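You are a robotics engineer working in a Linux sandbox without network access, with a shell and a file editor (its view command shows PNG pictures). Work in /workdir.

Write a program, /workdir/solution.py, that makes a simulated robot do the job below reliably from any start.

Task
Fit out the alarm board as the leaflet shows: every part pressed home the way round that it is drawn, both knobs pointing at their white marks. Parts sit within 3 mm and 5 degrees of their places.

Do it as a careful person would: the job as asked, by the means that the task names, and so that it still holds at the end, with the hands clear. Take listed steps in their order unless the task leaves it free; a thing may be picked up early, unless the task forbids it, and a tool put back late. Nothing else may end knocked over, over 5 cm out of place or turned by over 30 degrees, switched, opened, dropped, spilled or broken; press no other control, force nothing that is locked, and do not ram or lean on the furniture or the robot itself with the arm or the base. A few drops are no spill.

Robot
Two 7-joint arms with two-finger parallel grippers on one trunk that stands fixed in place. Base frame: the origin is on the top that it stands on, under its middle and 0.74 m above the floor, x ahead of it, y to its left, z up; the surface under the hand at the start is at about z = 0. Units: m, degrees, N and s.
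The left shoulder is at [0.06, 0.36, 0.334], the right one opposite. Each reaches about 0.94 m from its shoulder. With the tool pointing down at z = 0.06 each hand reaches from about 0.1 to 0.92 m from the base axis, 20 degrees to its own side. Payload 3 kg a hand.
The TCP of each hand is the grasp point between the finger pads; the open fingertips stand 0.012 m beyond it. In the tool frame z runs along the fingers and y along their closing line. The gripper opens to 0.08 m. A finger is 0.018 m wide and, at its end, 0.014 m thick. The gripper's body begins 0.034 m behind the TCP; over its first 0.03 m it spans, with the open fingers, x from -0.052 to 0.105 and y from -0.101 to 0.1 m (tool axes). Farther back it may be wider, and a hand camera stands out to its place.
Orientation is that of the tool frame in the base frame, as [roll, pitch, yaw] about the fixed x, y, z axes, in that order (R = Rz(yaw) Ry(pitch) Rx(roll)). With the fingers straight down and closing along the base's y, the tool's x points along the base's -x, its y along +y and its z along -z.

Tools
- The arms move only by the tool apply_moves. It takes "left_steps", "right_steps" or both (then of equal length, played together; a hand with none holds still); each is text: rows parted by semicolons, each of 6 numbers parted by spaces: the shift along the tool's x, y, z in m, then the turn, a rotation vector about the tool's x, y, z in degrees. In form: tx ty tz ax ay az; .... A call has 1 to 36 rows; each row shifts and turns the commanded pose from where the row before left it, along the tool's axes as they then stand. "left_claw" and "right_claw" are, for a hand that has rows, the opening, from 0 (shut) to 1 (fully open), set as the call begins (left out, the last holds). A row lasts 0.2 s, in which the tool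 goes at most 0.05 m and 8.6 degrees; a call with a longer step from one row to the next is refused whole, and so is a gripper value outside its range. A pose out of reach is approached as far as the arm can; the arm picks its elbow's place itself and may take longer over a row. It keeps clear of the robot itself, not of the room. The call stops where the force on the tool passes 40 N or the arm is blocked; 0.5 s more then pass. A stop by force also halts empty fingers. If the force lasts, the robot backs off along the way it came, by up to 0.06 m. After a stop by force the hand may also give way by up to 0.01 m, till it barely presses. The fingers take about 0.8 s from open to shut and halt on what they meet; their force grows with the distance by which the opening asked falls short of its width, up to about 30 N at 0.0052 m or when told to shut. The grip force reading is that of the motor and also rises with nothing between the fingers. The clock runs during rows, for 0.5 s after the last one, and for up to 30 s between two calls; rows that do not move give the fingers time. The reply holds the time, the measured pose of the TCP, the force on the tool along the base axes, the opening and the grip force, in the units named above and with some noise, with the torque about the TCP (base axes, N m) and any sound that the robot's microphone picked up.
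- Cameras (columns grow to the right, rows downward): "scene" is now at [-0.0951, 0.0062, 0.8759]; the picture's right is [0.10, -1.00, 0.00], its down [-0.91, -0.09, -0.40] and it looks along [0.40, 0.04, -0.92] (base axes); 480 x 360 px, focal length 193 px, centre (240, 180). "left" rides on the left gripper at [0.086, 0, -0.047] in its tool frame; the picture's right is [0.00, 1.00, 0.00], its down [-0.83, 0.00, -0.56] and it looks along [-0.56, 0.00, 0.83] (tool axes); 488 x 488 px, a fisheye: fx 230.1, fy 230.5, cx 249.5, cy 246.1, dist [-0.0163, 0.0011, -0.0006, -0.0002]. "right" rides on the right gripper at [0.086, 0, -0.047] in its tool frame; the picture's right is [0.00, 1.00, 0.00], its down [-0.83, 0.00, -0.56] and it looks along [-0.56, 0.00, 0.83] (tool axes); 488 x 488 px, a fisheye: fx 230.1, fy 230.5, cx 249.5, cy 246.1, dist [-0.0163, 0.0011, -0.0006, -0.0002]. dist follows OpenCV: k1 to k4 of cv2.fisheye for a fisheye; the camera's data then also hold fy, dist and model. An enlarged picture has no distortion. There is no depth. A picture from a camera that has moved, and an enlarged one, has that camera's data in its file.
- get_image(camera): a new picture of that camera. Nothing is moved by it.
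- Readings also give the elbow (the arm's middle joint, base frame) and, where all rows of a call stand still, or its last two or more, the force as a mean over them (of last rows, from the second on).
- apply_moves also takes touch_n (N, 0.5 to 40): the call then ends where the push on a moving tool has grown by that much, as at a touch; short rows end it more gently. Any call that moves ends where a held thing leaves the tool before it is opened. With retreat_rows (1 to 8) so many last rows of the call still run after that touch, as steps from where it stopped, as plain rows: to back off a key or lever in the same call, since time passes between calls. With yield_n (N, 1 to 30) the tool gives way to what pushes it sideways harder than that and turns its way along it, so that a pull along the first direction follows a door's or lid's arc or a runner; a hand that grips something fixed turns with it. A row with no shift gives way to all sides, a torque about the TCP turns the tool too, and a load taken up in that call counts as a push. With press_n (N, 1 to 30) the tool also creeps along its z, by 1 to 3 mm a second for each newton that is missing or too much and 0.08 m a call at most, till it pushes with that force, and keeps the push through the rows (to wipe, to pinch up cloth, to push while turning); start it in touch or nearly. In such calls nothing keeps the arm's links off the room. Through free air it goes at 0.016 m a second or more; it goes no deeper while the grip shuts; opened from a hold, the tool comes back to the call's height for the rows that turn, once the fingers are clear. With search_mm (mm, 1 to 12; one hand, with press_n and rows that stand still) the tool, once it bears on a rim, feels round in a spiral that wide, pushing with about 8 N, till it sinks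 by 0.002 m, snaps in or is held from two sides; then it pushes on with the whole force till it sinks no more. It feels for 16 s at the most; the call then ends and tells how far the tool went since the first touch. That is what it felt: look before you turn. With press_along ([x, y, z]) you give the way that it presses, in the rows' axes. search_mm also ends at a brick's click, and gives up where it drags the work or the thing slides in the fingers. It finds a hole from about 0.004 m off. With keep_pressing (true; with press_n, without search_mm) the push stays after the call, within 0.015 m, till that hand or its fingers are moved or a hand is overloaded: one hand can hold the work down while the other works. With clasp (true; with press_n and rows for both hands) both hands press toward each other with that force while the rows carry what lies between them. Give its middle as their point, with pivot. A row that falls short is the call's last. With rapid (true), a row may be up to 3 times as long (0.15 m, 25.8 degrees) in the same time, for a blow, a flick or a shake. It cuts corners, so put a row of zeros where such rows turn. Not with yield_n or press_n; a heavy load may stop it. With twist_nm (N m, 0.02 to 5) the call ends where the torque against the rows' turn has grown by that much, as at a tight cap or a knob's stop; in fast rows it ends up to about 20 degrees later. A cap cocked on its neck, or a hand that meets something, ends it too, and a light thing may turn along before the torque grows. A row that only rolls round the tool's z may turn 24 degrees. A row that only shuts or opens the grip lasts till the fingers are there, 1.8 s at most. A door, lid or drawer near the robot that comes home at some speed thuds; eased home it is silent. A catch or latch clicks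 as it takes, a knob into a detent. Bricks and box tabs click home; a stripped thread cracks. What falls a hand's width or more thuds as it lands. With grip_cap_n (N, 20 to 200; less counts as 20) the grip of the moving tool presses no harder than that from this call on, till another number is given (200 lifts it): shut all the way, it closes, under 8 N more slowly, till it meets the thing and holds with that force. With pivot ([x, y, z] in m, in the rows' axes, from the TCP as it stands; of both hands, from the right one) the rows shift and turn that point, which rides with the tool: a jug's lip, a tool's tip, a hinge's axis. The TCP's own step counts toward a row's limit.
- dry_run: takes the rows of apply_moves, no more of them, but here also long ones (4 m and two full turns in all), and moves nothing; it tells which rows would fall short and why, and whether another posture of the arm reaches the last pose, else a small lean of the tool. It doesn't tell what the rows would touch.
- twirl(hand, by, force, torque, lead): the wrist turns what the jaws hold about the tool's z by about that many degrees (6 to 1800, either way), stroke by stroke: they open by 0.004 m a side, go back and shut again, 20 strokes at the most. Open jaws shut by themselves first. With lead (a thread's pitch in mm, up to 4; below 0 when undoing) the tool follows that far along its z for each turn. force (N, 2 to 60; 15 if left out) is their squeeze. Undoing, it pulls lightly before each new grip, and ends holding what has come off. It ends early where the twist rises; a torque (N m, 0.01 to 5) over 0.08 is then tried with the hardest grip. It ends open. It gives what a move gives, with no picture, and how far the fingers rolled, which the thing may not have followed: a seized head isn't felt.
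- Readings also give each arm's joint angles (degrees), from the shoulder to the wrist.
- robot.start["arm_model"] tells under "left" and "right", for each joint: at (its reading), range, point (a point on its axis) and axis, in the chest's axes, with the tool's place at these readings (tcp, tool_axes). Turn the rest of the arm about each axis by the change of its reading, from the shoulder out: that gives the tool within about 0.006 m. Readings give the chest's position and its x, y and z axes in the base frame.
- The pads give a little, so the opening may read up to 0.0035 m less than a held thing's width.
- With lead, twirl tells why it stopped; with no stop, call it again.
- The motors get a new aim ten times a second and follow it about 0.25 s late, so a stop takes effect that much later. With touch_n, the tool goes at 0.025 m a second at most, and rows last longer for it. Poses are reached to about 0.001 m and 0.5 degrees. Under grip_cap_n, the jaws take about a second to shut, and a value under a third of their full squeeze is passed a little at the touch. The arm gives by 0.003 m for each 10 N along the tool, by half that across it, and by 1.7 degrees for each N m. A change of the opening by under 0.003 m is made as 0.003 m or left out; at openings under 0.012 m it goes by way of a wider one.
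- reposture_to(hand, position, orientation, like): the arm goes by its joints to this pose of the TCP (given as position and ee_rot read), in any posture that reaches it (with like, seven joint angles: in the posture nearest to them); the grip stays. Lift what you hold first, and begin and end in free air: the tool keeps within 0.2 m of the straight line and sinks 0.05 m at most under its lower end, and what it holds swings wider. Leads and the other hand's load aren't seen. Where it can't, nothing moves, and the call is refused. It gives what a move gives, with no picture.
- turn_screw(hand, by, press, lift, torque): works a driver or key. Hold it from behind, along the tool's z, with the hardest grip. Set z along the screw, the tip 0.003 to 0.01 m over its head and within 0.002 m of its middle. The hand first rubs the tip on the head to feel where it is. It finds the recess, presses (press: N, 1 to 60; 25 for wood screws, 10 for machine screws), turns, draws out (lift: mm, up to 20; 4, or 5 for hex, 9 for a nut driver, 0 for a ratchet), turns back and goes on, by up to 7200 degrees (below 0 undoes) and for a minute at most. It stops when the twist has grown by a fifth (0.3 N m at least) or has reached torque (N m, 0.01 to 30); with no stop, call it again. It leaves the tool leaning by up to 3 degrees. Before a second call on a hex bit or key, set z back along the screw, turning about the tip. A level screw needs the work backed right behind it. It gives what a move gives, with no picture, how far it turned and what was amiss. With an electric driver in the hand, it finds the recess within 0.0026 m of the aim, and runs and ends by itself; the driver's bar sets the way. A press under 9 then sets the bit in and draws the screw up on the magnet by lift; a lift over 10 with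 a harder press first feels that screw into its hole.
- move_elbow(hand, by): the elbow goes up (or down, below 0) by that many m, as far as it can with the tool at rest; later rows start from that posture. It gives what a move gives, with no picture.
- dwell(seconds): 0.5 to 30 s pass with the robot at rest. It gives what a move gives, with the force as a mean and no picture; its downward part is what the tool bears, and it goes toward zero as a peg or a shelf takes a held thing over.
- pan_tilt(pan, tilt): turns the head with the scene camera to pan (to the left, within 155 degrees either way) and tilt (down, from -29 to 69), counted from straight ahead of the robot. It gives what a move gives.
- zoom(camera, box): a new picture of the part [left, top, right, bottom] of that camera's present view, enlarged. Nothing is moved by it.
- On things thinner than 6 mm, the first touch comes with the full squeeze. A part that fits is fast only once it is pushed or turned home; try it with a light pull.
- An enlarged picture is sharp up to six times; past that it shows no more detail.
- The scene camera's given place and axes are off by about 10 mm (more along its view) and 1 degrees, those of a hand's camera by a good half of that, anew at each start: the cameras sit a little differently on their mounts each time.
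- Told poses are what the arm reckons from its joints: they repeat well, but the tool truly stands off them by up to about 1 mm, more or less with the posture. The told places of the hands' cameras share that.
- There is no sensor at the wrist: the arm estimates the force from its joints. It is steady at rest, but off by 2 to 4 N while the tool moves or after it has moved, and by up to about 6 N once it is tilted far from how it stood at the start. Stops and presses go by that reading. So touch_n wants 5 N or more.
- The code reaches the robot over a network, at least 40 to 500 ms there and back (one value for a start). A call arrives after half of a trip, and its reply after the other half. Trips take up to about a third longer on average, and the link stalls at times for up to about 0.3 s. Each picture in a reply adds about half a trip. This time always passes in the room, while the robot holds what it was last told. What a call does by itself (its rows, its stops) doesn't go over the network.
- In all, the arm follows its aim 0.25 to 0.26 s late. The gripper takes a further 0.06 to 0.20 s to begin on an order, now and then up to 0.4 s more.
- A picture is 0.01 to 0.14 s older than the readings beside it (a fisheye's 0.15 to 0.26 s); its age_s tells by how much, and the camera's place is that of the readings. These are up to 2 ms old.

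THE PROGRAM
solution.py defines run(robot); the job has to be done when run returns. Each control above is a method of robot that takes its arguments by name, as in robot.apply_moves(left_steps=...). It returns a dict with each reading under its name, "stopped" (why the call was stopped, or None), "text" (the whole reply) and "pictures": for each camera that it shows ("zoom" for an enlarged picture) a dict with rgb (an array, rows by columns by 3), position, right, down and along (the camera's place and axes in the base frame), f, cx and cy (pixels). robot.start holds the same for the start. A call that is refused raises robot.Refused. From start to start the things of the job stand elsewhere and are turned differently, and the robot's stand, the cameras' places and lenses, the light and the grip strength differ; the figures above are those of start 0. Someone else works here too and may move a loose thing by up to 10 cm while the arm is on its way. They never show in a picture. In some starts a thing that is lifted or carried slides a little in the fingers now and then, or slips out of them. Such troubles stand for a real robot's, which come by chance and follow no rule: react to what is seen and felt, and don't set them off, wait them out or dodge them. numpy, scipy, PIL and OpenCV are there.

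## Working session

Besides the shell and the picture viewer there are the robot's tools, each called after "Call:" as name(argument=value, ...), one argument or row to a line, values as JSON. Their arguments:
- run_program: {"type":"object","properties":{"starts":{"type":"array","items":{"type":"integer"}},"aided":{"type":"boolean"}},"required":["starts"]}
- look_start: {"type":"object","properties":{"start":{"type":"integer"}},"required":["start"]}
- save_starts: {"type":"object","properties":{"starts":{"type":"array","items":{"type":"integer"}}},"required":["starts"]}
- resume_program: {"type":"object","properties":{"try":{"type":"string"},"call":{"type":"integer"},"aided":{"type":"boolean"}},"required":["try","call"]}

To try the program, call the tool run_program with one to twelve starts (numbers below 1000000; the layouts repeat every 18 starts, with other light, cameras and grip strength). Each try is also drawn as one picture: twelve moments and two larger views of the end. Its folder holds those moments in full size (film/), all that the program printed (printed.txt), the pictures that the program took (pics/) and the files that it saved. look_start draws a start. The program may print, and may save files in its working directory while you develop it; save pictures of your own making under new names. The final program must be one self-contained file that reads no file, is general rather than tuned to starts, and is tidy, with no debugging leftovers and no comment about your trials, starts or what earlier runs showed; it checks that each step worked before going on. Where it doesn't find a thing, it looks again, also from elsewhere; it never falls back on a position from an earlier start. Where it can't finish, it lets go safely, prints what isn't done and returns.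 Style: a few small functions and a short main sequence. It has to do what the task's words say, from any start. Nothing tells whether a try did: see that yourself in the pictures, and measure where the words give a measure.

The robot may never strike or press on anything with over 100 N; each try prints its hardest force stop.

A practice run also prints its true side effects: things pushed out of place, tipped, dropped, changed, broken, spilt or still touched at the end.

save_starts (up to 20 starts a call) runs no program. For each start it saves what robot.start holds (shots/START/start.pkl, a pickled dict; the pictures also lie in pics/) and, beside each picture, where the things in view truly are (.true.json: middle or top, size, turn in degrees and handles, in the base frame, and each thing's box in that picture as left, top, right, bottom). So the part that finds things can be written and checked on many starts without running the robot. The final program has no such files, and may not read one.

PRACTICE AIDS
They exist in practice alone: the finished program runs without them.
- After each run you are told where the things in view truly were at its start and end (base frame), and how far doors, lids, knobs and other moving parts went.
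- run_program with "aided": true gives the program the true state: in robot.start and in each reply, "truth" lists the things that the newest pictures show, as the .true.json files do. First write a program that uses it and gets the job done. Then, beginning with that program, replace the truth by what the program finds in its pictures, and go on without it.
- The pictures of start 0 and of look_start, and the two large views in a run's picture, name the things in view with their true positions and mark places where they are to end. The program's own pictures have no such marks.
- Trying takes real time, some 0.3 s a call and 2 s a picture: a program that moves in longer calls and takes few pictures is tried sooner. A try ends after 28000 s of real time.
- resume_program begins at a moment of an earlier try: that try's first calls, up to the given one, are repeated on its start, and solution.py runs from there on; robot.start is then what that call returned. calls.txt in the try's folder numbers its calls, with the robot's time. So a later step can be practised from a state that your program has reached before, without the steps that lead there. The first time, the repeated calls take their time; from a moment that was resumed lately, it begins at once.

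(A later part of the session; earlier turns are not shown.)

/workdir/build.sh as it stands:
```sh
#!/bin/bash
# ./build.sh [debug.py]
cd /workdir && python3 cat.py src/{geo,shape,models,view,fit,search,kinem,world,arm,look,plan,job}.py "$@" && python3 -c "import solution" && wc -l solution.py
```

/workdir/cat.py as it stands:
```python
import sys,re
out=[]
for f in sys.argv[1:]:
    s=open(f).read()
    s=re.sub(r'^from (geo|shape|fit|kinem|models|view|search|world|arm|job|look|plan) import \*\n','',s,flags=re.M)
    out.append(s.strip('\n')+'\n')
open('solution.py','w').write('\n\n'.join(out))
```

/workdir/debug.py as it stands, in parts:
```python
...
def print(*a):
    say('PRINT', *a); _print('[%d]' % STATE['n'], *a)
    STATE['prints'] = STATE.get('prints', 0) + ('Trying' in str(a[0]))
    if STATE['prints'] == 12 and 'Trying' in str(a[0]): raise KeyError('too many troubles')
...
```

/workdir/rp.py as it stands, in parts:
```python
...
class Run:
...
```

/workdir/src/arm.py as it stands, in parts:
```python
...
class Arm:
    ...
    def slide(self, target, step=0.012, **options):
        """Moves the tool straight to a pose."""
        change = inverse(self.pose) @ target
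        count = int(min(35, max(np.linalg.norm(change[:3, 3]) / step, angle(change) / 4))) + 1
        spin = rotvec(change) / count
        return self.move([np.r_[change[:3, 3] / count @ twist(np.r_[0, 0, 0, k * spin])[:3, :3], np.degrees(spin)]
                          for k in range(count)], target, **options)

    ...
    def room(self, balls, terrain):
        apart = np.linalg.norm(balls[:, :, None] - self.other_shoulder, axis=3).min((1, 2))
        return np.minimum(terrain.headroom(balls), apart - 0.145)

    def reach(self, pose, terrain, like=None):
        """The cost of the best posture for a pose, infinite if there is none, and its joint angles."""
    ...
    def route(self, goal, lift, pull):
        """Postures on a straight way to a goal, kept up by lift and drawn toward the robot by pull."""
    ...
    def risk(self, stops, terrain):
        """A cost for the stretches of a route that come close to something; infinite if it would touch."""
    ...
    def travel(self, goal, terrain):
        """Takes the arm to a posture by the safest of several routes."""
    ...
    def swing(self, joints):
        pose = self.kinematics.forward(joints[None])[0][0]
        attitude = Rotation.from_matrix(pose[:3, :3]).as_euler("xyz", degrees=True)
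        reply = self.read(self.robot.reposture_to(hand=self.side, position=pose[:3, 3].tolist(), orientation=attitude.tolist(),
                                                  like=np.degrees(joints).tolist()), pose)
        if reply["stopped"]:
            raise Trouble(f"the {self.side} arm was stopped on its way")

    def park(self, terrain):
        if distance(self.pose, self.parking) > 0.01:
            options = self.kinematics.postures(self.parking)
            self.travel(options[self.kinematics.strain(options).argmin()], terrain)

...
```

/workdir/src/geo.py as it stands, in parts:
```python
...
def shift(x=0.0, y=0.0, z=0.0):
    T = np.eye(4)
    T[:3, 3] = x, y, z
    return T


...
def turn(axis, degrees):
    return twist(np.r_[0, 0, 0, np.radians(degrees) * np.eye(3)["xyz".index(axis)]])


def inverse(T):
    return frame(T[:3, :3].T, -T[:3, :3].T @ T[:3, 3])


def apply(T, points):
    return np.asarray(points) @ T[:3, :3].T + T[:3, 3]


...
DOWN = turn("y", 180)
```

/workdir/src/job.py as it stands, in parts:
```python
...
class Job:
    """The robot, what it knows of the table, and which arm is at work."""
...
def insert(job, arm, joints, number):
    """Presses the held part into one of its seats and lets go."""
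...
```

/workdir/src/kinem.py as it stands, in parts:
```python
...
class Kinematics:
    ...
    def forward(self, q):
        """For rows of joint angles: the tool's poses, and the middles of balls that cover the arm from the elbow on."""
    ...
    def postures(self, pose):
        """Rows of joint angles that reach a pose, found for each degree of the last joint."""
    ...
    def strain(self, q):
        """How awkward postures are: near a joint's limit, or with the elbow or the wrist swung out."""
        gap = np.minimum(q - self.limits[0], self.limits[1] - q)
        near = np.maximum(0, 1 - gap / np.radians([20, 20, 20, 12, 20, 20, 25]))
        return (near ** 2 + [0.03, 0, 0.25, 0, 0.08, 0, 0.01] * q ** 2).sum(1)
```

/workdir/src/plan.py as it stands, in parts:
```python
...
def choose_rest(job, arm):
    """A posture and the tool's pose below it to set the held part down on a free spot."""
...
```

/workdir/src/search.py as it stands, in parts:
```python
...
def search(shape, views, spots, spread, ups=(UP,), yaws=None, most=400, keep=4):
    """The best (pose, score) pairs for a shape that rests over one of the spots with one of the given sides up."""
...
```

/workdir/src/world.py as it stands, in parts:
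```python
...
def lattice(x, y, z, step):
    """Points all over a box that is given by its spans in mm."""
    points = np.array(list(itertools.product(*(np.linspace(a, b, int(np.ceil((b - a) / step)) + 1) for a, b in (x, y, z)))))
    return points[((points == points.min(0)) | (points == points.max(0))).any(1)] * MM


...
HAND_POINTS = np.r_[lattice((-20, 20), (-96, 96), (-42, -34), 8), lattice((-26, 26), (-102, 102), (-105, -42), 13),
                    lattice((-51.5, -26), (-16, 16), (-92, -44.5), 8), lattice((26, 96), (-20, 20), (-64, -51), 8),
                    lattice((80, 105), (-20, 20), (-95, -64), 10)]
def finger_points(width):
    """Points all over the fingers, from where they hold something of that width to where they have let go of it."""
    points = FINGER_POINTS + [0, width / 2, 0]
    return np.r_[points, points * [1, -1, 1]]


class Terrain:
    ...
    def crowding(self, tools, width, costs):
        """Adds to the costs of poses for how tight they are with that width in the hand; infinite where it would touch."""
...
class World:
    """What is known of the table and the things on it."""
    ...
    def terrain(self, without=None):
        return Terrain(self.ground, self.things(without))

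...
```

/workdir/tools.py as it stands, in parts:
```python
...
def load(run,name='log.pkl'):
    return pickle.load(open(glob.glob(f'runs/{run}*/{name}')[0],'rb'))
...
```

```bash
cd /workdir && rm -rf runs/*/pics.bak runs/015*/pics && cat > exp5.py <<'E'
import pickle
def run(robot):
    job = Job(robot); rng = np.random.default_rng(1); out = []
    world = World(); terrain = world.terrain()
    for arm in job.arms:
        for own in (False, True):
            col = arm.kinematics.points[0] * [1, 1 if own else -1, 0]
            done = 0
            while done < (22 if not own else 14):
                a = np.radians(rng.uniform(-75, 75)); d = np.array([np.cos(a), np.sin(a), 0])
                b = a + np.radians(rng.uniform(-90, 90))
                R = turn('z', np.degrees(b)) @ turn('y', rng.choice([0, 10, 20, 30, 40])) @ turn('z', rng.uniform(0, 360)) @ DOWN
                pose = lambda r: shift(*(col + r * d + [0, 0, 0.075])) @ R
                r = 0.24
                if abs(pose(r)[1, 3]) > 0.52: continue
                c, q = arm.reach(pose(r), terrain)
                if c > 2.5 or terrain.crowding(pose(r)[None], 0.02, np.zeros(1))[0] == np.inf: continue
                done += 1
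                try: arm.travel(q, terrain)
                except Trouble as e: out.append(dict(side=arm.side, own=own, kind='start', q=q, frm=arm.joints)); continue
                safe = q; step = 0.024
                while r > 0.07:
                    opts = arm.kinematics.postures(pose(r - step)); res = 'noik'
                    if len(opts):
                        dist = ((opts - arm.joints) ** 2).sum(1); k = (dist + 0.3 * arm.kinematics.strain(opts)).argmin()
                        if dist[k] < 1.0:
                            try: arm.swing(opts[k]); res = 'ok'
                            except robot.Refused as e: res = 'refused ' + str(e)
                            except Trouble as e: res = 'stopped'
                            out.append(dict(side=arm.side, own=own, kind=res, q=opts[k], got=arm.joints, r=r - step, pose=pose(r - step)))
                    if res == 'ok': r -= step
                    elif step > 0.004 and res != 'stopped': step /= 2
                    else: break
                row = inverse(arm.pose)[:3, :3] @ (-0.003 * d)
                t = robot.dry_run(**{arm.side + '_steps': '; '.join(['%f %f %f 0 0 0' % tuple(row)] * 20)})['text']
                out.append(dict(side=arm.side, own=own, kind='dry', q=arm.joints, r=r, text=t, last=res, pose=pose(r), d=d))
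                with contextlib.suppress(Trouble, robot.Refused): arm.swing(safe)
                try: arm.park(terrain)
                except Trouble as e:
                    out.append(dict(side=arm.side, own=own, kind='nopark', q=arm.joints))
                    arm.slide(shift(0.1, 0, 0.2) @ arm.pose, 0.04)
                    with contextlib.suppress(Trouble): arm.park(terrain)
                pickle.dump(dict(out=out, start=robot.start, parked=[a.joints for a in job.arms]), open('exp.pkl', 'wb'))
E
./build.sh exp5.py
```

```text
1541 solution.py
```

Call:
run_program(
  starts=[17],
)

```text
start 17: the program ran to its end; ended at 1302 s after 1193 calls; force stops 0; side effects: none; picture: runs/017_start17/film.png
truly, at the start (base frame, m): alarm board middle [0.329, -0.171, 0.016], turned -81.0 degrees; memory chip middle [0.471, 0.163, 0.011], turned 80.0 degrees; controller module middle [0.378, 0.125, 0.013], turned -92.0 degrees; blue relay middle [0.318, -0.002, 0.014], turned 151.0 degrees; round siren middle [0.334, -0.35, 0.017], turned -116.0 degrees; display module middle [0.433, 0.006, 0.014], turned 137.0 degrees; motion sensor middle [0.426, -0.337, 0.019], turned 0.0 degrees; smoke sensor middle [0.332, -0.403, 0.017], turned -63.0 degrees; green terminal block middle [0.406, -0.383, 0.013], turned 95.0 degrees; pointer knob middle [0.283, 0.059, 0.013], turned 66.0 degrees; red key top middle [0.161, -0.503, 0.006], turned -97.0 degrees; yellow key top middle [0.245, -0.511, 0.011], turned 68.0 degrees; green key top middle [0.153, -0.452, 0.006], turned -136.0 degrees; alarm leaflet middle [0.617, -0.104, 0.133], turned -90.0 degrees; grey parts tray middle [0.355, -0.43, 0.007], turned -90.0 degrees; yellow duster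 middle [0.328, -0.693, 0.016], its own corners [[0.414, -0.652, 0.001], [0.434, -0.732, 0.013], [0.223, -0.704, 0.001], [0.283, -0.622, 0.002]], 30% lying open
truly, at the end (base frame, m): alarm board middle [0.329, -0.171, 0.016], turned -81.0 degrees; memory chip middle [0.471, 0.163, 0.011], turned 80.0 degrees; controller module middle [0.378, 0.125, 0.013], turned -92.0 degrees; blue relay middle [0.318, -0.002, 0.014], turned 151.0 degrees; round siren middle [0.334, -0.35, 0.017], turned -116.0 degrees; display module middle [0.433, 0.006, 0.014], turned 137.0 degrees; motion sensor middle [0.426, -0.337, 0.019], turned 0.0 degrees; smoke sensor middle [0.332, -0.403, 0.017], turned -63.0 degrees; green terminal block middle [0.406, -0.383, 0.013], turned 95.0 degrees; pointer knob middle [0.204, 0.075, 0.008], turned 82.0 degrees; pointer knob middle [0.283, 0.059, 0.013], turned 66.0 degrees; red key top middle [0.161, -0.503, 0.006], turned -97.0 degrees; yellow key top middle [0.245, -0.511, 0.011], turned 68.0 degrees; green key top middle [0.153, -0.452, 0.006], turned -136.0 degrees
```

```bash
cd /workdir
python3 - <<E
import pickle,sys,collections; sys.path.insert(0,'src')
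from job import *
np.set_printoptions(precision=0,suppress=True,linewidth=200)
d=pickle.load(open('runs/017_start17/exp.pkl','rb')); out=d['out']
print(collections.Counter((o['side'],o['own'],o['kind'][:60]) for o in out))
class R: start=d['start']
arms={s:Arm(R,s) for s in ('left','right')}; T=World().terrain()
pts=np.r_[HAND_POINTS,finger_points(.08)]
for o in out:
    if o['kind']=='dry':
        a=arms[o['side']]; t,b=a.kinematics.forward(o['q'][None]); col=a.kinematics.points[0]*[1,1 if o['own'] else -1,0]
        P=apply(t[0],pts); hd=np.linalg.norm(P[:,:2]-col[:2],axis=1); bd=np.linalg.norm(b[0,:,:2]-col[:2],axis=1)
        print(o['side'][0],int(o['own']),o['last'][:7],'r%.0f'%(o['r']*1e3),np.degrees(o['q']),'hand %.0f z%.0f'%(hd.min()*1e3,P[hd.argmin(),2]*1e3),'ball',bd.argmin(),'%.0f z%.0f'%(bd.min()*1e3,b[0,bd.argmin(),2]*1e3),'room %.0f'%(a.room(b,T)[0]*1e3),'|',o['text'][:70].replace('\n',' '))
E
```

```text
Counter({('right', False, 'refused it found no way there; nothing moved'): 88, ('left', False, 'ok'): 84, ('left', False, 'refused it found no way there; nothing moved'): 84, ('right', False, 'ok'): 82, ('left', True, 'ok'): 36, ('right', True, 'ok'): 34, ('left', True, 'refused it found no way there; nothing moved'): 31, ('right', True, 'refused it found no way there; nothing moved'): 25, ('right', False, 'dry'): 22, ('left', False, 'dry'): 21, ('left', True, 'dry'): 12, ('right', True, 'dry'): 11, ('right', True, 'start'): 3, ('left', True, 'start'): 2, ('left', False, 'start'): 1})
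l 0 refused r195 [  41.   68.   53.   73.  -55.   64. -197.] hand 96 z180 ball 6 180 z282 room 18 | left hand would fall short: row 1, 2, 3, 4, 5, 6, 7, 8, 9, 10, 11, 12,
l 0 refused r201 [ 52.  55.  29.  79. -30.  53. -12.] hand 96 z117 ball 6 175 z282 room 11 | left hand would fall short: row 1, 2, 3, 4, 5, 6, 7, 8, 9, 10, 11, 12,
l 0 refused r153 [  25.   54.   50.  115.    2.   16. -164.] hand 99 z174 ball 8 205 z136 room 71 | left hand would fall short: row 1, 2, 3, 4, 5, 6, 7, 8, 9, 10, 11, 12,
l 0 refused r192 [ 60.  40.  15. 107.  11.  19. -11.] hand 103 z140 ball 6 205 z267 room 27 | every row is in reach
l 0 refused r201 [  55.   34.   20.  112.   15.   55. -152.] hand 104 z118 ball 8 210 z145 room 25 | left hand would fall short: row 2, 3, 4, 5, 6, 7, 8, 9, 10, 11, 12, 13
l 0 refused r174 [  64.   50.   13.   82.   -3.   56. -130.] hand 117 z120 ball 6 155 z297 room -114 | left hand would fall short: row 11, 12, 13, 14, 15, 16, 17, 18, 19, 20
l 0 refused r168 [  24.   74.   59.   93.  -37.   27. -180.] hand 100 z155 ball 8 207 z137 room 72 | left hand would fall short: row 2, 3, 4, 5, 6, 7, 8, 9, 10, 11, 12, 13
l 0 refused r177 [  51.   36.   19.  128.  -39.  -10. -106.] hand 102 z154 ball 8 212 z144 room 79 | every row is in reach
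l 0 refused r147 [62. 42. 13. 98. 21. 57. 78.] hand 69 z171 ball 8 173 z144 room -1 | every row is in reach
l 0 refused r159 [  20.   54.   60.  125. -127.   45.   96.] hand 97 z111 ball 8 188 z135 room 64 | every row is in reach
l 0 refused r150 [  64.   41.   15.  124.   -0.  -23. -117.] hand 89 z169 ball 8 181 z137 room 55 | left hand would fall short: row 2, 3, 4, 5, 6, 7, 8, 9, 10, 11, 12, 13
l 0 refused r165 [  27.   62.   57.   99.  -63.   46. -188.] hand 93 z155 ball 8 174 z154 room 27 | every row is in reach
l 0 refused r198 [ 64.  39.   9. 100.  16.  64.  92.] hand 102 z149 ball 6 199 z307 room 18 | left hand would fall short: row 1, 2, 3, 4, 5, 6, 7, 8, 9, 10, 11, 12,
l 0 refused r144 [ 56.  35.  25. 130.   2. -10.  81.] hand 95 z164 ball 8 181 z144 room 60 | left hand would fall short: row 2, 3, 4, 5, 6, 7, 8, 9, 10, 11, 12, 13
l 0 refused r183 [ 66.  61.  10.  62.  12.  61. -24.] hand 100 z148 ball 6 171 z298 room 18 | left hand would fall short: row 2, 3, 4, 5, 6, 7, 8, 9, 10, 11, 12, 13
l 0 refused r186 [ 64.  34.  10. 129. -10. -12.  30.] hand 103 z151 ball 8 214 z144 room 64 | left hand would fall short: row 2, 3, 4, 5, 6, 7, 8, 9, 10, 11, 12, 13
l 0 refused r228 [ 58.  29.  23. 145.  18. -23. -26.] hand 189 z69 ball 8 263 z144 room 43 | every row is in reach
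l 0 refused r162 [  62.   51.   18.   85.   -9.   40. -123.] hand 114 z125 ball 6 151 z277 room -15 | left hand would fall short: row 3, 4, 5, 6, 7, 8, 9, 10, 11, 12, 13, 1
l 0 refused r114 [ 59.  39.  22. 111.  63.  24.  49.] hand 72 z177 ball 8 165 z136 room -6 | every row is in reach
l 0 refused r132 [  15.   66.   64.  125. -133.   37.   89.] hand 102 z76 ball 8 181 z136 room 71 | every row is in reach
l 0 refused r159 [  57.   50.   18.   86.   16.   58. -163.] hand 93 z156 ball 8 197 z145 room 31 | every row is in reach
l 1 refused r204 [  39.    9.  -50.  162. -149.  -14.   41.] hand 101 z180 ball 1 117 z645 room 90 | left hand would fall short: row 2, 3, 4, 5, 6, 7, 8, 9, 10, 11, 12, 13
l 1 refused r156 [  32.    6.  -17.  169. -143.  -15.  -63.] hand 107 z122 ball 1 126 z641 room 89 | left hand would fall short: row 2, 3, 4, 5, 6, 7, 8, 9, 10, 11, 12, 13
l 1 refused r195 [ 14.  23. -14. 157. 144. -27. -29.] hand 94 z117 ball 1 201 z599 room 80 | left hand would fall short: row 2, 3, 4, 5, 6, 7, 8, 9, 10, 11, 12, 13
l 1 noik r204 [ 14.  -3.   6. 170.  -2.  43.  79.] hand 134 z164 ball 1 87 z655 room 79 | every row is in reach
l 1 refused r204 [  31.    9.  -52.  162. -148.  -14.   43.] hand 101 z180 ball 1 116 z645 room 90 | left hand would fall short: row 2, 3, 4, 5, 6, 7, 8, 9, 10, 11, 12, 13
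l 1 refused r201 [  27.   10.  -55.  163. -146.  -14.   57.] hand 96 z117 ball 1 113 z646 room 90 | every row is in reach
l 1 refused r192 [-52. -44.  91. 171.  71.  74.  76.] hand 135 z163 ball 5 130 z384 room -58 | every row is in reach
l 1 refused r213 [ -12.   25.   78.  162.  132.  -20. -130.] hand 110 z141 ball 0 133 z639 room 89 | left hand would fall short: row 2, 3, 4, 5, 6, 7, 8, 9, 10, 11, 12, 13
l 1 refused r204 [107.  70. -84. 170.  80.  86. -24.] hand 134 z172 ball 5 136 z347 room -94 | left hand would fall short: row 8, 9, 10, 11, 12, 13, 14, 15, 16, 17, 
l 1 noik r207 [156.  70. -84. 170.  83.  87.  29.] hand 122 z146 ball 5 135 z346 room -104 | left hand would fall short: row 8, 9, 10, 11, 12, 13, 14, 15, 16, 17, 
l 1 noik r180 [ 38.  -1.   3. 170.  22.  50.  54.] hand 116 z167 ball 1 98 z651 room 71 | left hand would fall short: row 6, 7, 8, 9, 10, 11, 12, 13, 14, 15, 16
l 1 refused r204 [  59.   13.   28.  159.  144.  -21. -116.] hand 103 z148 ball 0 146 z633 room 89 | every row is in reach
r 0 refused r201 [ 73.  26.   7. 126.  -7.  28.  34.] hand 98 z179 ball 10 201 z305 room 9 | right hand would fall short: row 2, 3, 4, 5, 6, 7, 8, 9, 10, 11, 12, 1
r 0 refused r153 [  45.   41.   30.  121.  -18.   -2. -111.] hand 91 z163 ball 8 187 z144 room 72 | right hand would fall short: row 1, 2, 3, 4, 5, 6, 7, 8, 9, 10, 11, 12
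r 0 refused r171 [ 55.  51.  27.  86. -28.  50. -70.] hand 118 z167 ball 7 162 z282 room -10 | right hand would fall short: row 6, 7, 8, 9, 10, 11, 12, 13, 14, 15, 1
r 0 refused r216 [  43.   28.   36.  131.  -34.   30. -184.] hand 111 z170 ball 10 215 z305 room 17 | right hand would fall short: row 2, 3, 4, 5, 6, 7, 8, 9, 10, 11, 12, 1
r 0 refused r156 [ 53.  51.  21.  87.  31.  50. -49.] hand 103 z173 ball 8 208 z136 room 58 | every row is in reach
r 0 refused r180 [ 59.  30.  17. 122.  50.  43.  24.] hand 101 z148 ball 8 212 z137 room 36 | every row is in reach
r 0 refused r177 [ 62.  37.  15. 107.  18.  57. -81.] hand 128 z120 ball 8 187 z144 room 1 | right hand would fall short: row 9, 10, 11, 12, 13, 14, 15, 16, 17, 18
r 0 refused r171 [ 48.  35.  27. 133. -14. -10.  35.] hand 99 z162 ball 8 209 z144 room 56 | every row is in reach
r 0 refused r150 [ 59.  46.  20. 104.   6.   5. -80.] hand 105 z127 ball 8 165 z144 room 15 | every row is in reach
r 0 refused r171 [  17.   55.   58.  124.  -29.   31. -179.] hand 102 z139 ball 8 197 z144 room 73 | every row is in reach
r 0 refused r198 [ 79.  24.   4. 131. -77.  26. -43.] hand 102 z129 ball 8 210 z145 room 41 | right hand would fall short: row 2, 3, 4, 5, 6, 7, 8, 9, 10, 11, 12, 1
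r 0 refused r162 [109.  30. -22. 126.  17.  18. 100.] hand 95 z138 ball 8 169 z154 room -13 | every row is in reach
r 0 refused r189 [  69.   26.    8.  131.  -64.    9. -152.] hand 102 z161 ball 8 208 z151 room 46 | every row is in reach
r 0 refused r162 [  29.   42.   48.  125. -134.   26.    1.] hand 95 z164 ball 8 204 z137 room 60 | right hand would fall short: row 2, 3, 4, 5, 6, 7, 8, 9, 10, 11, 12, 1
r 0 refused r192 [  49.   36.   24.  120.   -9.   10. -147.] hand 102 z141 ball 8 213 z150 room 77 | every row is in reach
r 0 refused r159 [ 53.  36.  21. 114.  48.  38. -15.] hand 103 z159 ball 8 207 z137 room 41 | right hand would fall short: row 2, 3, 4, 5, 6, 7, 8, 9, 10, 11, 12, 1
r 0 refused r150 [ 64.  36.  15. 111.   0.  29. -58.] hand 105 z129 ball 8 164 z154 room 6 | every row is in reach
r 0 refused r165 [  59.   54.   21.   82.    2.   37. -166.] hand 90 z148 ball 7 157 z276 room -2 | every row is in reach
r 0 refused r180 [ 60.  41.  17.  99.  -8.  50. -71.] hand 131 z120 ball 7 182 z297 room -3 | right hand would fall short: row 10, 11, 12, 13, 14, 15, 16, 17, 18, 1
r 0 refused r153 [ 60.  33.  20. 121.  20.  16. -27.] hand 96 z145 ball 8 181 z150 room 26 | right hand would fall short: row 2, 3, 4, 5, 6, 7, 8, 9, 10, 11, 12, 1
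r 0 refused r216 [  48.   27.   31.  130.  -29.   29. -183.] hand 109 z170 ball 10 216 z305 room 20 | right hand would fall short: row 2, 3, 4, 5, 6, 7, 8, 9, 10, 11, 12, 1
r 0 refused r168 [ 53.  53.  29.  85. -30.  50. -59.] hand 115 z167 ball 7 162 z282 room -10 | every row is in reach
r 1 refused r162 [-20.   4.  56. 168. 161. -10.  66.] hand 102 z180 ball 1 104 z650 room 90 | right hand would fall short: row 2, 3, 4, 5, 6, 7, 8, 9, 10, 11, 12, 1
r 1 refused r198 [ -11.   11.  -22.  160. -144.  -20. -157.] hand 97 z124 ball 0 144 z634 room 89 | right hand would fall short: row 2, 3, 4, 5, 6, 7, 8, 9, 10, 11, 12, 1
r 1 noik r198 [ 38.  -1.   7. 171. -36.  48.  10.] hand 136 z183 ball 0 97 z652 room 71 | right hand would fall short: row 10, 11, 12, 13, 14, 15, 16, 17, 18, 1
r 1 refused r159 [ 71.   5.   9. 171. 138. -13.  97.] hand 106 z119 ball 1 124 z642 room -40 | right hand would fall short: row 2, 3, 4, 5, 6, 7, 8, 9, 10, 11, 12, 1
r 1 refused r192 [  27.   16.  -43.  158. -148.  -24.   68.] hand 96 z134 ball 0 145 z633 room 90 | right hand would fall short: row 2, 3, 4, 5, 6, 7, 8, 9, 10, 11, 12, 1
r 1 noik r177 [-17.  -1.  -4. 170. -22.  50. -84.] hand 113 z168 ball 1 96 z652 room 71 | right hand would fall short: row 12, 13, 14, 15, 16, 17, 18, 19, 20 (r
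r 1 refused r168 [  21.    5.  -60.  168. -154.  -11.    9.] hand 93 z180 ball 0 103 z650 room 90 | right hand would fall short: row 5, 6, 7, 8, 9, 10, 11, 12, 13, 14, 15
r 1 refused r204 [ 101.   22.  -68.  159. -146.  -20.   63.] hand 104 z126 ball 0 136 z637 room 89 | right hand would fall short: row 2, 3, 4, 5, 6, 7, 8, 9, 10, 11, 12, 1
r 1 noik r198 [  90.   80.  -80.  170.   82.   91. -146.] hand 117 z150 ball 4 136 z329 room -111 | right hand would fall short: row 8, 10 (row 8: joint 2, 4 at its end (
r 1 noik r204 [ -19.   -3.    4.  170.   -3.   43. -101.] hand 133 z164 ball 0 87 z655 room 80 | every row is in reach
r 1 refused r201 [-53.   9.  52. 162. 149. -14. -62.] hand 96 z180 ball 1 115 z646 room 90 | every row is in reach
```

```bash
cd /workdir && python3 - <<E
import pickle,sys,collections,re; sys.path.insert(0,'src')
from job import *
np.set_printoptions(precision=0,suppress=True,linewidth=200)
d=pickle.load(open('runs/017_start17/exp.pkl','rb')); out=d['out']
class R: start=d['start']
arms={s:Arm(R,s) for s in ('left','right')}; T=World().terrain()
G=dict(fing=finger_points(.08),body=np.r_[lattice((-20, 20), (-96, 96), (-42, -34), 8), lattice((-26, 26), (-102, 102), (-105, -42), 13)],box=lattice((-51.5, -26), (-16, 16), (-92, -44.5), 8),cam=np.r_[lattice((26, 96), (-20, 20), (-64, -51), 8),lattice((80, 105), (-20, 20), (-95, -64), 10)])
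for o in out:
    if o['kind']=='dry' and o['last']!='noik':
        a=arms[o['side']]; t,b=a.kinematics.forward(o['q'][None]); col=a.kinematics.points[0]*[1,1 if o['own'] else -1,0]
        s=''
        for n,p in G.items():
            P=apply(t[0],p); hd=np.linalg.norm(P[:,:2]-col[:2],axis=1); k=hd.argmin(); s+='%s %3.0f'%(n,hd[k]*1e3)+(' z%3.0f a%3.0f '%(P[k,2]*1e3,np.degrees(np.arctan2(P[k,1]-col[1],P[k,0]-col[0]))) if hd[k]<.108 else ' '*11)
        m=re.search(r'row (\d+).*?\((.*)',o['text'])
        print(o['side'][0],int(o['own']),s,'|',(m[1],m[2][:60]) if m else 'free')
for o in out:
    if o['kind']=='start': print(o['side'],np.degrees(o['q']),np.degrees(o['frm']))
print([o['text'] for o in out if o['kind']=='dry'][4])
E
```

```text
l 0 fing 130           body  96 z180 a 16 box 195           cam 154            | ('1', "row 1: the arm would meet the robot's body; short by 0.003 m")
l 0 fing 132           body  96 z117 a  8 box 177           cam 192            | ('1', "row 1: the arm would meet the robot's body; short by 0.003 m")
l 0 fing 102 z103 a 29 body  99 z174 a 34 box 164           cam 180            | ('1', "row 1: the arm would meet the robot's body; short by 0.003 m")
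l 0 fing 128           body 103 z140 a 19 box 188           cam 187            | free
l 0 fing 132           body 104 z118 a 50 box 192           cam 186            | ('2', "row 2: the arm would meet the robot's body; short by 0.003 m")
l 0 fing 133           body 117           box 132           cam 192            | ('11', 'row 11: the arm would meet the other arm; short by 0.003 m a')
l 0 fing 111           body 100 z155 a 18 box 173           cam 180            | ('2', "row 2: the arm would meet the robot's body; short by 0.003 m")
l 0 fing 120           body 102 z154 a 60 box 179           cam 188            | free
l 0 fing 116           body 123           box 178           cam  69 z171 a 40  | free
l 0 fing 106 z 64 a 63 body  97 z111 a 94 box 134           cam 179            | free
l 0 fing 110           body  89 z169 a 22 box 125           cam 175            | ('2', "row 2: the arm would meet the robot's body; short by 0.003 m")
l 0 fing 121           body 104 z117 a 59 box 182           cam  93 z155 a -8  | free
l 0 fing 173           body 169           box 225           cam 102 z149 a 38  | ('1', "row 1: the arm would meet the robot's body; short by 0.003 m")
l 0 fing 105 z 93 a 35 body  95 z164 a 29 box 174           cam 112            | ('2', "row 2: the arm would meet the robot's body; short by 0.003 m")
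l 0 fing 122           body 100 z148 a  4 box 188           cam 180            | ('2', "row 2: the arm would meet the robot's body; short by 0.003 m")
l 0 fing 125           body 103 z151 a 43 box 186           cam 189            | ('2', "row 2: the arm would meet the robot's body; short by 0.003 m")
l 0 fing 189           body 189           box 201           cam 261            | free
l 0 fing 139           body 126           box 114           cam 185            | ('3', 'row 3: the arm would meet the other arm; short by 0.003 m an')
l 0 fing 103 z 77 a 19 body 120           box 162           cam  72 z177 a 39  | free
l 0 fing 102 z 76 a 96 body 122           box 118           cam 175            | free
l 0 fing 105 z 88 a 12 body  93 z156 a  0 box 152           cam 180            | free
l 1 fing 134           body 101 z180 a -7 box 187           cam 190            | ('2', "row 2: the arm would meet the robot's body; short by 0.003 m")
l 1 fing 150           body 132           box 107 z122 a-41 cam 185            | ('2', "row 2: the arm would meet the robot's body; short by 0.003 m")
l 1 fing 126           body  94 z117 a 26 box 188           cam 176            | ('2', "row 2: the arm would meet the robot's body; short by 0.003 m")
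l 1 fing 134           body 101 z180 a  7 box 187           cam 188            | ('2', "row 2: the arm would meet the robot's body; short by 0.003 m")
l 1 fing 130           body  96 z117 a 19 box 192           cam 177            | free
l 1 fing 155           body 135           box 163           cam 218            | free
l 1 fing 205           body 188           box 240           cam 110            | ('2', "row 2: the arm would meet the robot's body; short by 0.003 m")
l 1 fing 169           body 164           box 233           cam 134            | ('8', "row 8: the arm would meet the robot's body; short by 0.003 m")
l 1 fing 190           body 178           box 231           cam 103 z148 a-73  | free
r 0 fing 134           body  98 z179 a-69 box 173           cam 195            | ('2', "row 2: the arm would meet the robot's body; short by 0.003 m")
r 0 fing 110           body  91 z163 a-18 box 134           cam 178            | ('1', "row 1: the arm would meet the robot's body; short by 0.003 m")
r 0 fing 159           body 143           box 118           cam 195            | ('6', "row 6: the arm would meet the robot's body; short by 0.003 m")
r 0 fing 207           body 190           box 242           cam 111            | ('2', "row 2: the arm would meet the robot's body; short by 0.003 m")
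r 0 fing 105 z102 a-18 body 103 z173 a-19 box 168           cam 183            | free
r 0 fing 121           body 101 z148 a-57 box 189           cam 177            | free
r 0 fing 149           body 143           box 128           cam 202            | ('9', "row 9: the arm would meet the robot's body; short by 0.003 m")
r 0 fing 115           body  99 z162 a-59 box 175           cam 186            | free
r 0 fing 114           body 114           box 105 z127 a-12 cam 175            | free
r 0 fing 152           body 142           box 204           cam 102 z139 a-46  | free
r 0 fing 131           body 102 z129 a-76 box 191           cam 185            | ('2', "row 2: the arm would meet the robot's body; short by 0.003 m")
r 0 fing 119           body  98 z170 a-35 box 177           cam  95 z138 a-105  | free
r 0 fing 179           body 174           box 225           cam 102 z161 a-71  | free
r 0 fing 109           body  95 z164 a-74 box 162           cam 183            | ('2', "row 2: the arm would meet the robot's body; short by 0.003 m")
r 0 fing 128           body 102 z141 a-44 box 185           cam 193            | free
r 0 fing 105 z 99 a-45 body 103 z159 a-41 box 173           cam 177            | ('2', "row 2: the arm would meet the robot's body; short by 0.003 m")
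r 0 fing 139           body 130           box 105 z129 a-43 cam 183            | free
r 0 fing 115           body  90 z148 a 27 box 135           cam 180            | free
r 0 fing 172           body 156           box 131           cam 209            | ('10', "row 10: the arm would meet the robot's body; short by 0.003 ")
r 0 fing 109           body  96 z145 a-82 box 127           cam 177            | ('2', "row 2: the arm would meet the robot's body; short by 0.003 m")
r 0 fing 203           body 188           box 240           cam 109            | ('2', "row 2: the arm would meet the robot's body; short by 0.003 m")
r 0 fing 149           body 134           box 115           cam 189            | free
r 1 fing 121           body 102 z180 a-13 box 113           cam 173            | ('2', "row 2: the arm would meet the robot's body; short by 0.003 m")
r 1 fing 130           body  97 z124 a-10 box 193           cam 178            | ('2', "row 2: the arm would meet the robot's body; short by 0.003 m")
r 1 fing 134           body 115           box 106 z119 a 53 cam 177            | ('2', "row 2: the arm would meet the robot's body; short by 0.003 m")
r 1 fing 127           body  96 z134 a  1 box 195           cam 169            | ('2', "row 2: the arm would meet the robot's body; short by 0.003 m")
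r 1 fing 118           body  93 z180 a-61 box 124           cam 175            | ('5', "row 5: the arm would meet the robot's body; short by 0.003 m")
r 1 fing 135           body 104 z126 a 29 box 197           cam 186            | ('2', "row 2: the arm would meet the robot's body; short by 0.003 m")
r 1 fing 132           body  96 z180 a-11 box 194           cam 176            | free
left [102.  24. -20. 144.   7.  -4.  77.] [108.  19. -26. 145.   6.  -0.  77.]
left [ -87.   64.   79.  167.  -72.   64. -119.] [ -89.   83.  128.  155.  -32.  100. -113.]
left [-139.   78.   74.  164.  -70.   73. -143.] [-132.   61.   94.  162.  -40.   94. -110.]
right [-64.  79.  81. 163. -79.  88. -42.] [-51.  58.  93. 159. -40.  96. -21.]
right [ 22.  29. -26. 146. 157. -30. -82.] [-51.  58.  93. 159. -40.  96. -21.]
right [134.  79. -82. 163.  80.  91.  61.] [122.  56. -95. 160.  48. 104.  47.]
left hand would fall short: row 2, 3, 4, 5, 6, 7, 8, 9, 10, 11, 12, 13, 14, 15, 16, 17, 18, 19, 20 (row 2: the arm would meet the robot's body; short by 0.003 m and 0.0 degrees; no clear posture reaches the last pose from here)
```

```bash
cd /workdir && python3 - <<E
from rp import *
np.set_printoptions(precision=0,suppress=True,linewidth=200)
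r=Run('015_start1')
for call in (182,188,192,193,199):
    j,_=r.job('choose_rest',call); a=j.arms[0]; T=j.world.terrain(); q,tool=choose_rest(j,a)
    print(call,'at',np.degrees(a.joints),a.pose[:3,3]*1e3,'goal',np.degrees(q))
    ways = [(lift, pull) for lift in (0, 0.03, 0.07, 0.14, 0.26) for pull in (0, 0.08, -0.08)]
    routes=[a.route(q,*w) for w in ways]; risks=[a.risk(s,T)+40*l+30*abs(p) for s,(l,p) in zip(routes,ways)]
    for k in np.argsort(risks)[:3]:
        print('  ',ways[k],'%.1f'%risks[k],[np.degrees(s).round().astype(int).tolist() for s in routes[k]], a.kinematics.forward(np.array(routes[k]))[0][:,:3,3].round(3).tolist()[:2])
E
```

```text
182 at [ -66.   19.    5.  159. -122.  -26.    6.] [285. 454.  80.] goal [ 65.  13.   9. 154. -29.  68.   1.]
   (0.03, -0.08) 3.6 [[-69, 13, 11, 158, -131, -30, 19], [-82, -37, 97, 152, -141, -29, 84], [66, 7, 9, 155, -26, 72, -2], [65, 13, 9, 154, -29, 68, 1]] [[0.285, 0.454, 0.109], [0.313, 0.312, 0.109]]
   (0.26, -0.08) 28.8 [[1, -77, -39, 168, -13, 74, -66], [30, -56, -6, 163, -23, 79, -44], [70, -26, 9, 148, -21, 109, -20], [65, 13, 9, 154, -29, 68, 1]] [[0.285, 0.454, 0.339], [0.313, 0.312, 0.339]]
   (0, -0.08) inf [[94, 43, -80, 155, -124, -29, 67], [65, 13, 9, 154, -29, 68, 1]] [[0.313, 0.312, 0.08], [0.182, 0.169, 0.079]]
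188 at [ -81.  -41.   94.  154. -133.  -32.   75.] [314. 312. 109.] goal [ 70.  15.   6. 151. -27.  70.  -0.]
   (0.07, 0.08) 5.2 [[-81, -41, 94, 154, -133, -32, 75], [-31, -22, 65, 153, -98, 2, 50], [20, -4, 36, 152, -62, 36, 25], [89, 2, -11, 153, -23, 79, -6], [70, 15, 6, 151, -27, 70, 0]] [[0.314, 0.312, 0.109], [0.413, 0.091, 0.208]]
   (0.26, -0.08) 12.8 [[-110, 68, 146, 159, -45, 99, -19], [-10, -50, 21, 158, -153, -29, 85], [78, -69, -21, 170, -56, 81, -2], [74, -22, 5, 144, -21, 109, -18], [70, 15, 6, 151, -27, 70, 0]] [[0.314, 0.312, 0.339], [0.339, 0.258, 0.339]]
   (0.26, 0) 15.4 [[-110, 68, 146, 159, -45, 99, -19], [-31, -22, 65, 153, -98, 2, 50], [111, -82, -25, 171, -56, 110, 18], [74, -22, 5, 144, -21, 109, -18], [70, 15, 6, 151, -27, 70, 0]] [[0.314, 0.312, 0.339], [0.413, 0.091, 0.208]]
192 at [ -81.  -42.   94.  154. -132.  -33.   73.] [314. 312. 109.] goal [ 70.  15.   6. 151. -27.  70.  -0.]
   (0.07, 0.08) 5.2 [[-81, -42, 94, 154, -132, -33, 73], [-31, -23, 65, 153, -97, 1, 49], [20, -4, 35, 152, -62, 36, 24], [89, 2, -11, 153, -23, 79, -6], [70, 15, 6, 151, -27, 70, 0]] [[0.314, 0.312, 0.109], [0.413, 0.091, 0.21]]
   (0.26, -0.08) 12.8 [[-110, 68, 146, 159, -44, 99, -19], [-10, -51, 21, 158, -153, -29, 85], [78, -69, -21, 170, -56, 81, -2], [74, -22, 5, 144, -21, 109, -18], [70, 15, 6, 151, -27, 70, 0]] [[0.314, 0.312, 0.339], [0.339, 0.258, 0.339]]
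   (0.26, 0) 15.4 [[-110, 68, 146, 159, -44, 99, -19], [-31, -23, 65, 153, -97, 1, 49], [111, -83, -25, 171, -56, 110, 18], [74, -22, 5, 144, -21, 109, -18], [70, 15, 6, 151, -27, 70, 0]] [[0.314, 0.312, 0.339], [0.413, 0.091, 0.21]]
193 at [ -81.  -42.   94.  154. -132.  -33.   73.] [314. 312. 109.] goal [ 70.  15.   6. 151. -27.  70.  -0.]
   (0.07, 0.08) 5.2 [[-81, -42, 94, 154, -132, -33, 73], [-31, -23, 65, 153, -97, 1, 49], [20, -4, 35, 152, -62, 36, 24], [89, 2, -11, 153, -23, 79, -6], [70, 15, 6, 151, -27, 70, 0]] [[0.314, 0.312, 0.109], [0.413, 0.091, 0.21]]
   (0.26, -0.08) 12.8 [[-110, 68, 146, 159, -44, 99, -19], [-10, -51, 21, 158, -153, -29, 85], [78, -69, -21, 170, -56, 81, -2], [74, -22, 5, 144, -21, 109, -18], [70, 15, 6, 151, -27, 70, 0]] [[0.314, 0.312, 0.339], [0.339, 0.258, 0.339]]
   (0.26, 0) 15.4 [[-110, 68, 146, 159, -44, 99, -19], [-31, -23, 65, 153, -97, 1, 49], [111, -83, -25, 171, -56, 110, 18], [74, -22, 5, 144, -21, 109, -18], [70, 15, 6, 151, -27, 70, 0]] [[0.314, 0.312, 0.339], [0.413, 0.091, 0.21]]
199 at [ -81.  -42.   94.  154. -132.  -33.   73.] [314. 312. 110.] goal [ 70.  15.   6. 151. -27.  70.  -0.]
   (0.07, 0.08) 5.2 [[-81, -42, 94, 154, -132, -33, 73], [-31, -23, 64, 153, -97, 1, 49], [20, -4, 35, 152, -62, 36, 24], [89, 2, -11, 153, -23, 79, -6], [70, 15, 6, 151, -27, 70, 0]] [[0.314, 0.312, 0.11], [0.413, 0.092, 0.21]]
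   (0.26, -0.08) 12.8 [[-110, 68, 146, 159, -44, 99, -19], [-10, -50, 21, 158, -153, -29, 85], [78, -69, -21, 170, -56, 81, -2], [74, -22, 5, 144, -21, 109, -18], [70, 15, 6, 151, -27, 70, 0]] [[0.314, 0.312, 0.339], [0.339, 0.258, 0.339]]
   (0.26, 0) 15.4 [[-110, 68, 146, 159, -44, 99, -19], [-31, -23, 64, 153, -97, 1, 49], [111, -83, -25, 171, -56, 110, 18], [74, -22, 5, 144, -21, 109, -18], [70, 15, 6, 151, -27, 70, 0]] [[0.314, 0.312, 0.339], [0.413, 0.092, 0.21]]
```

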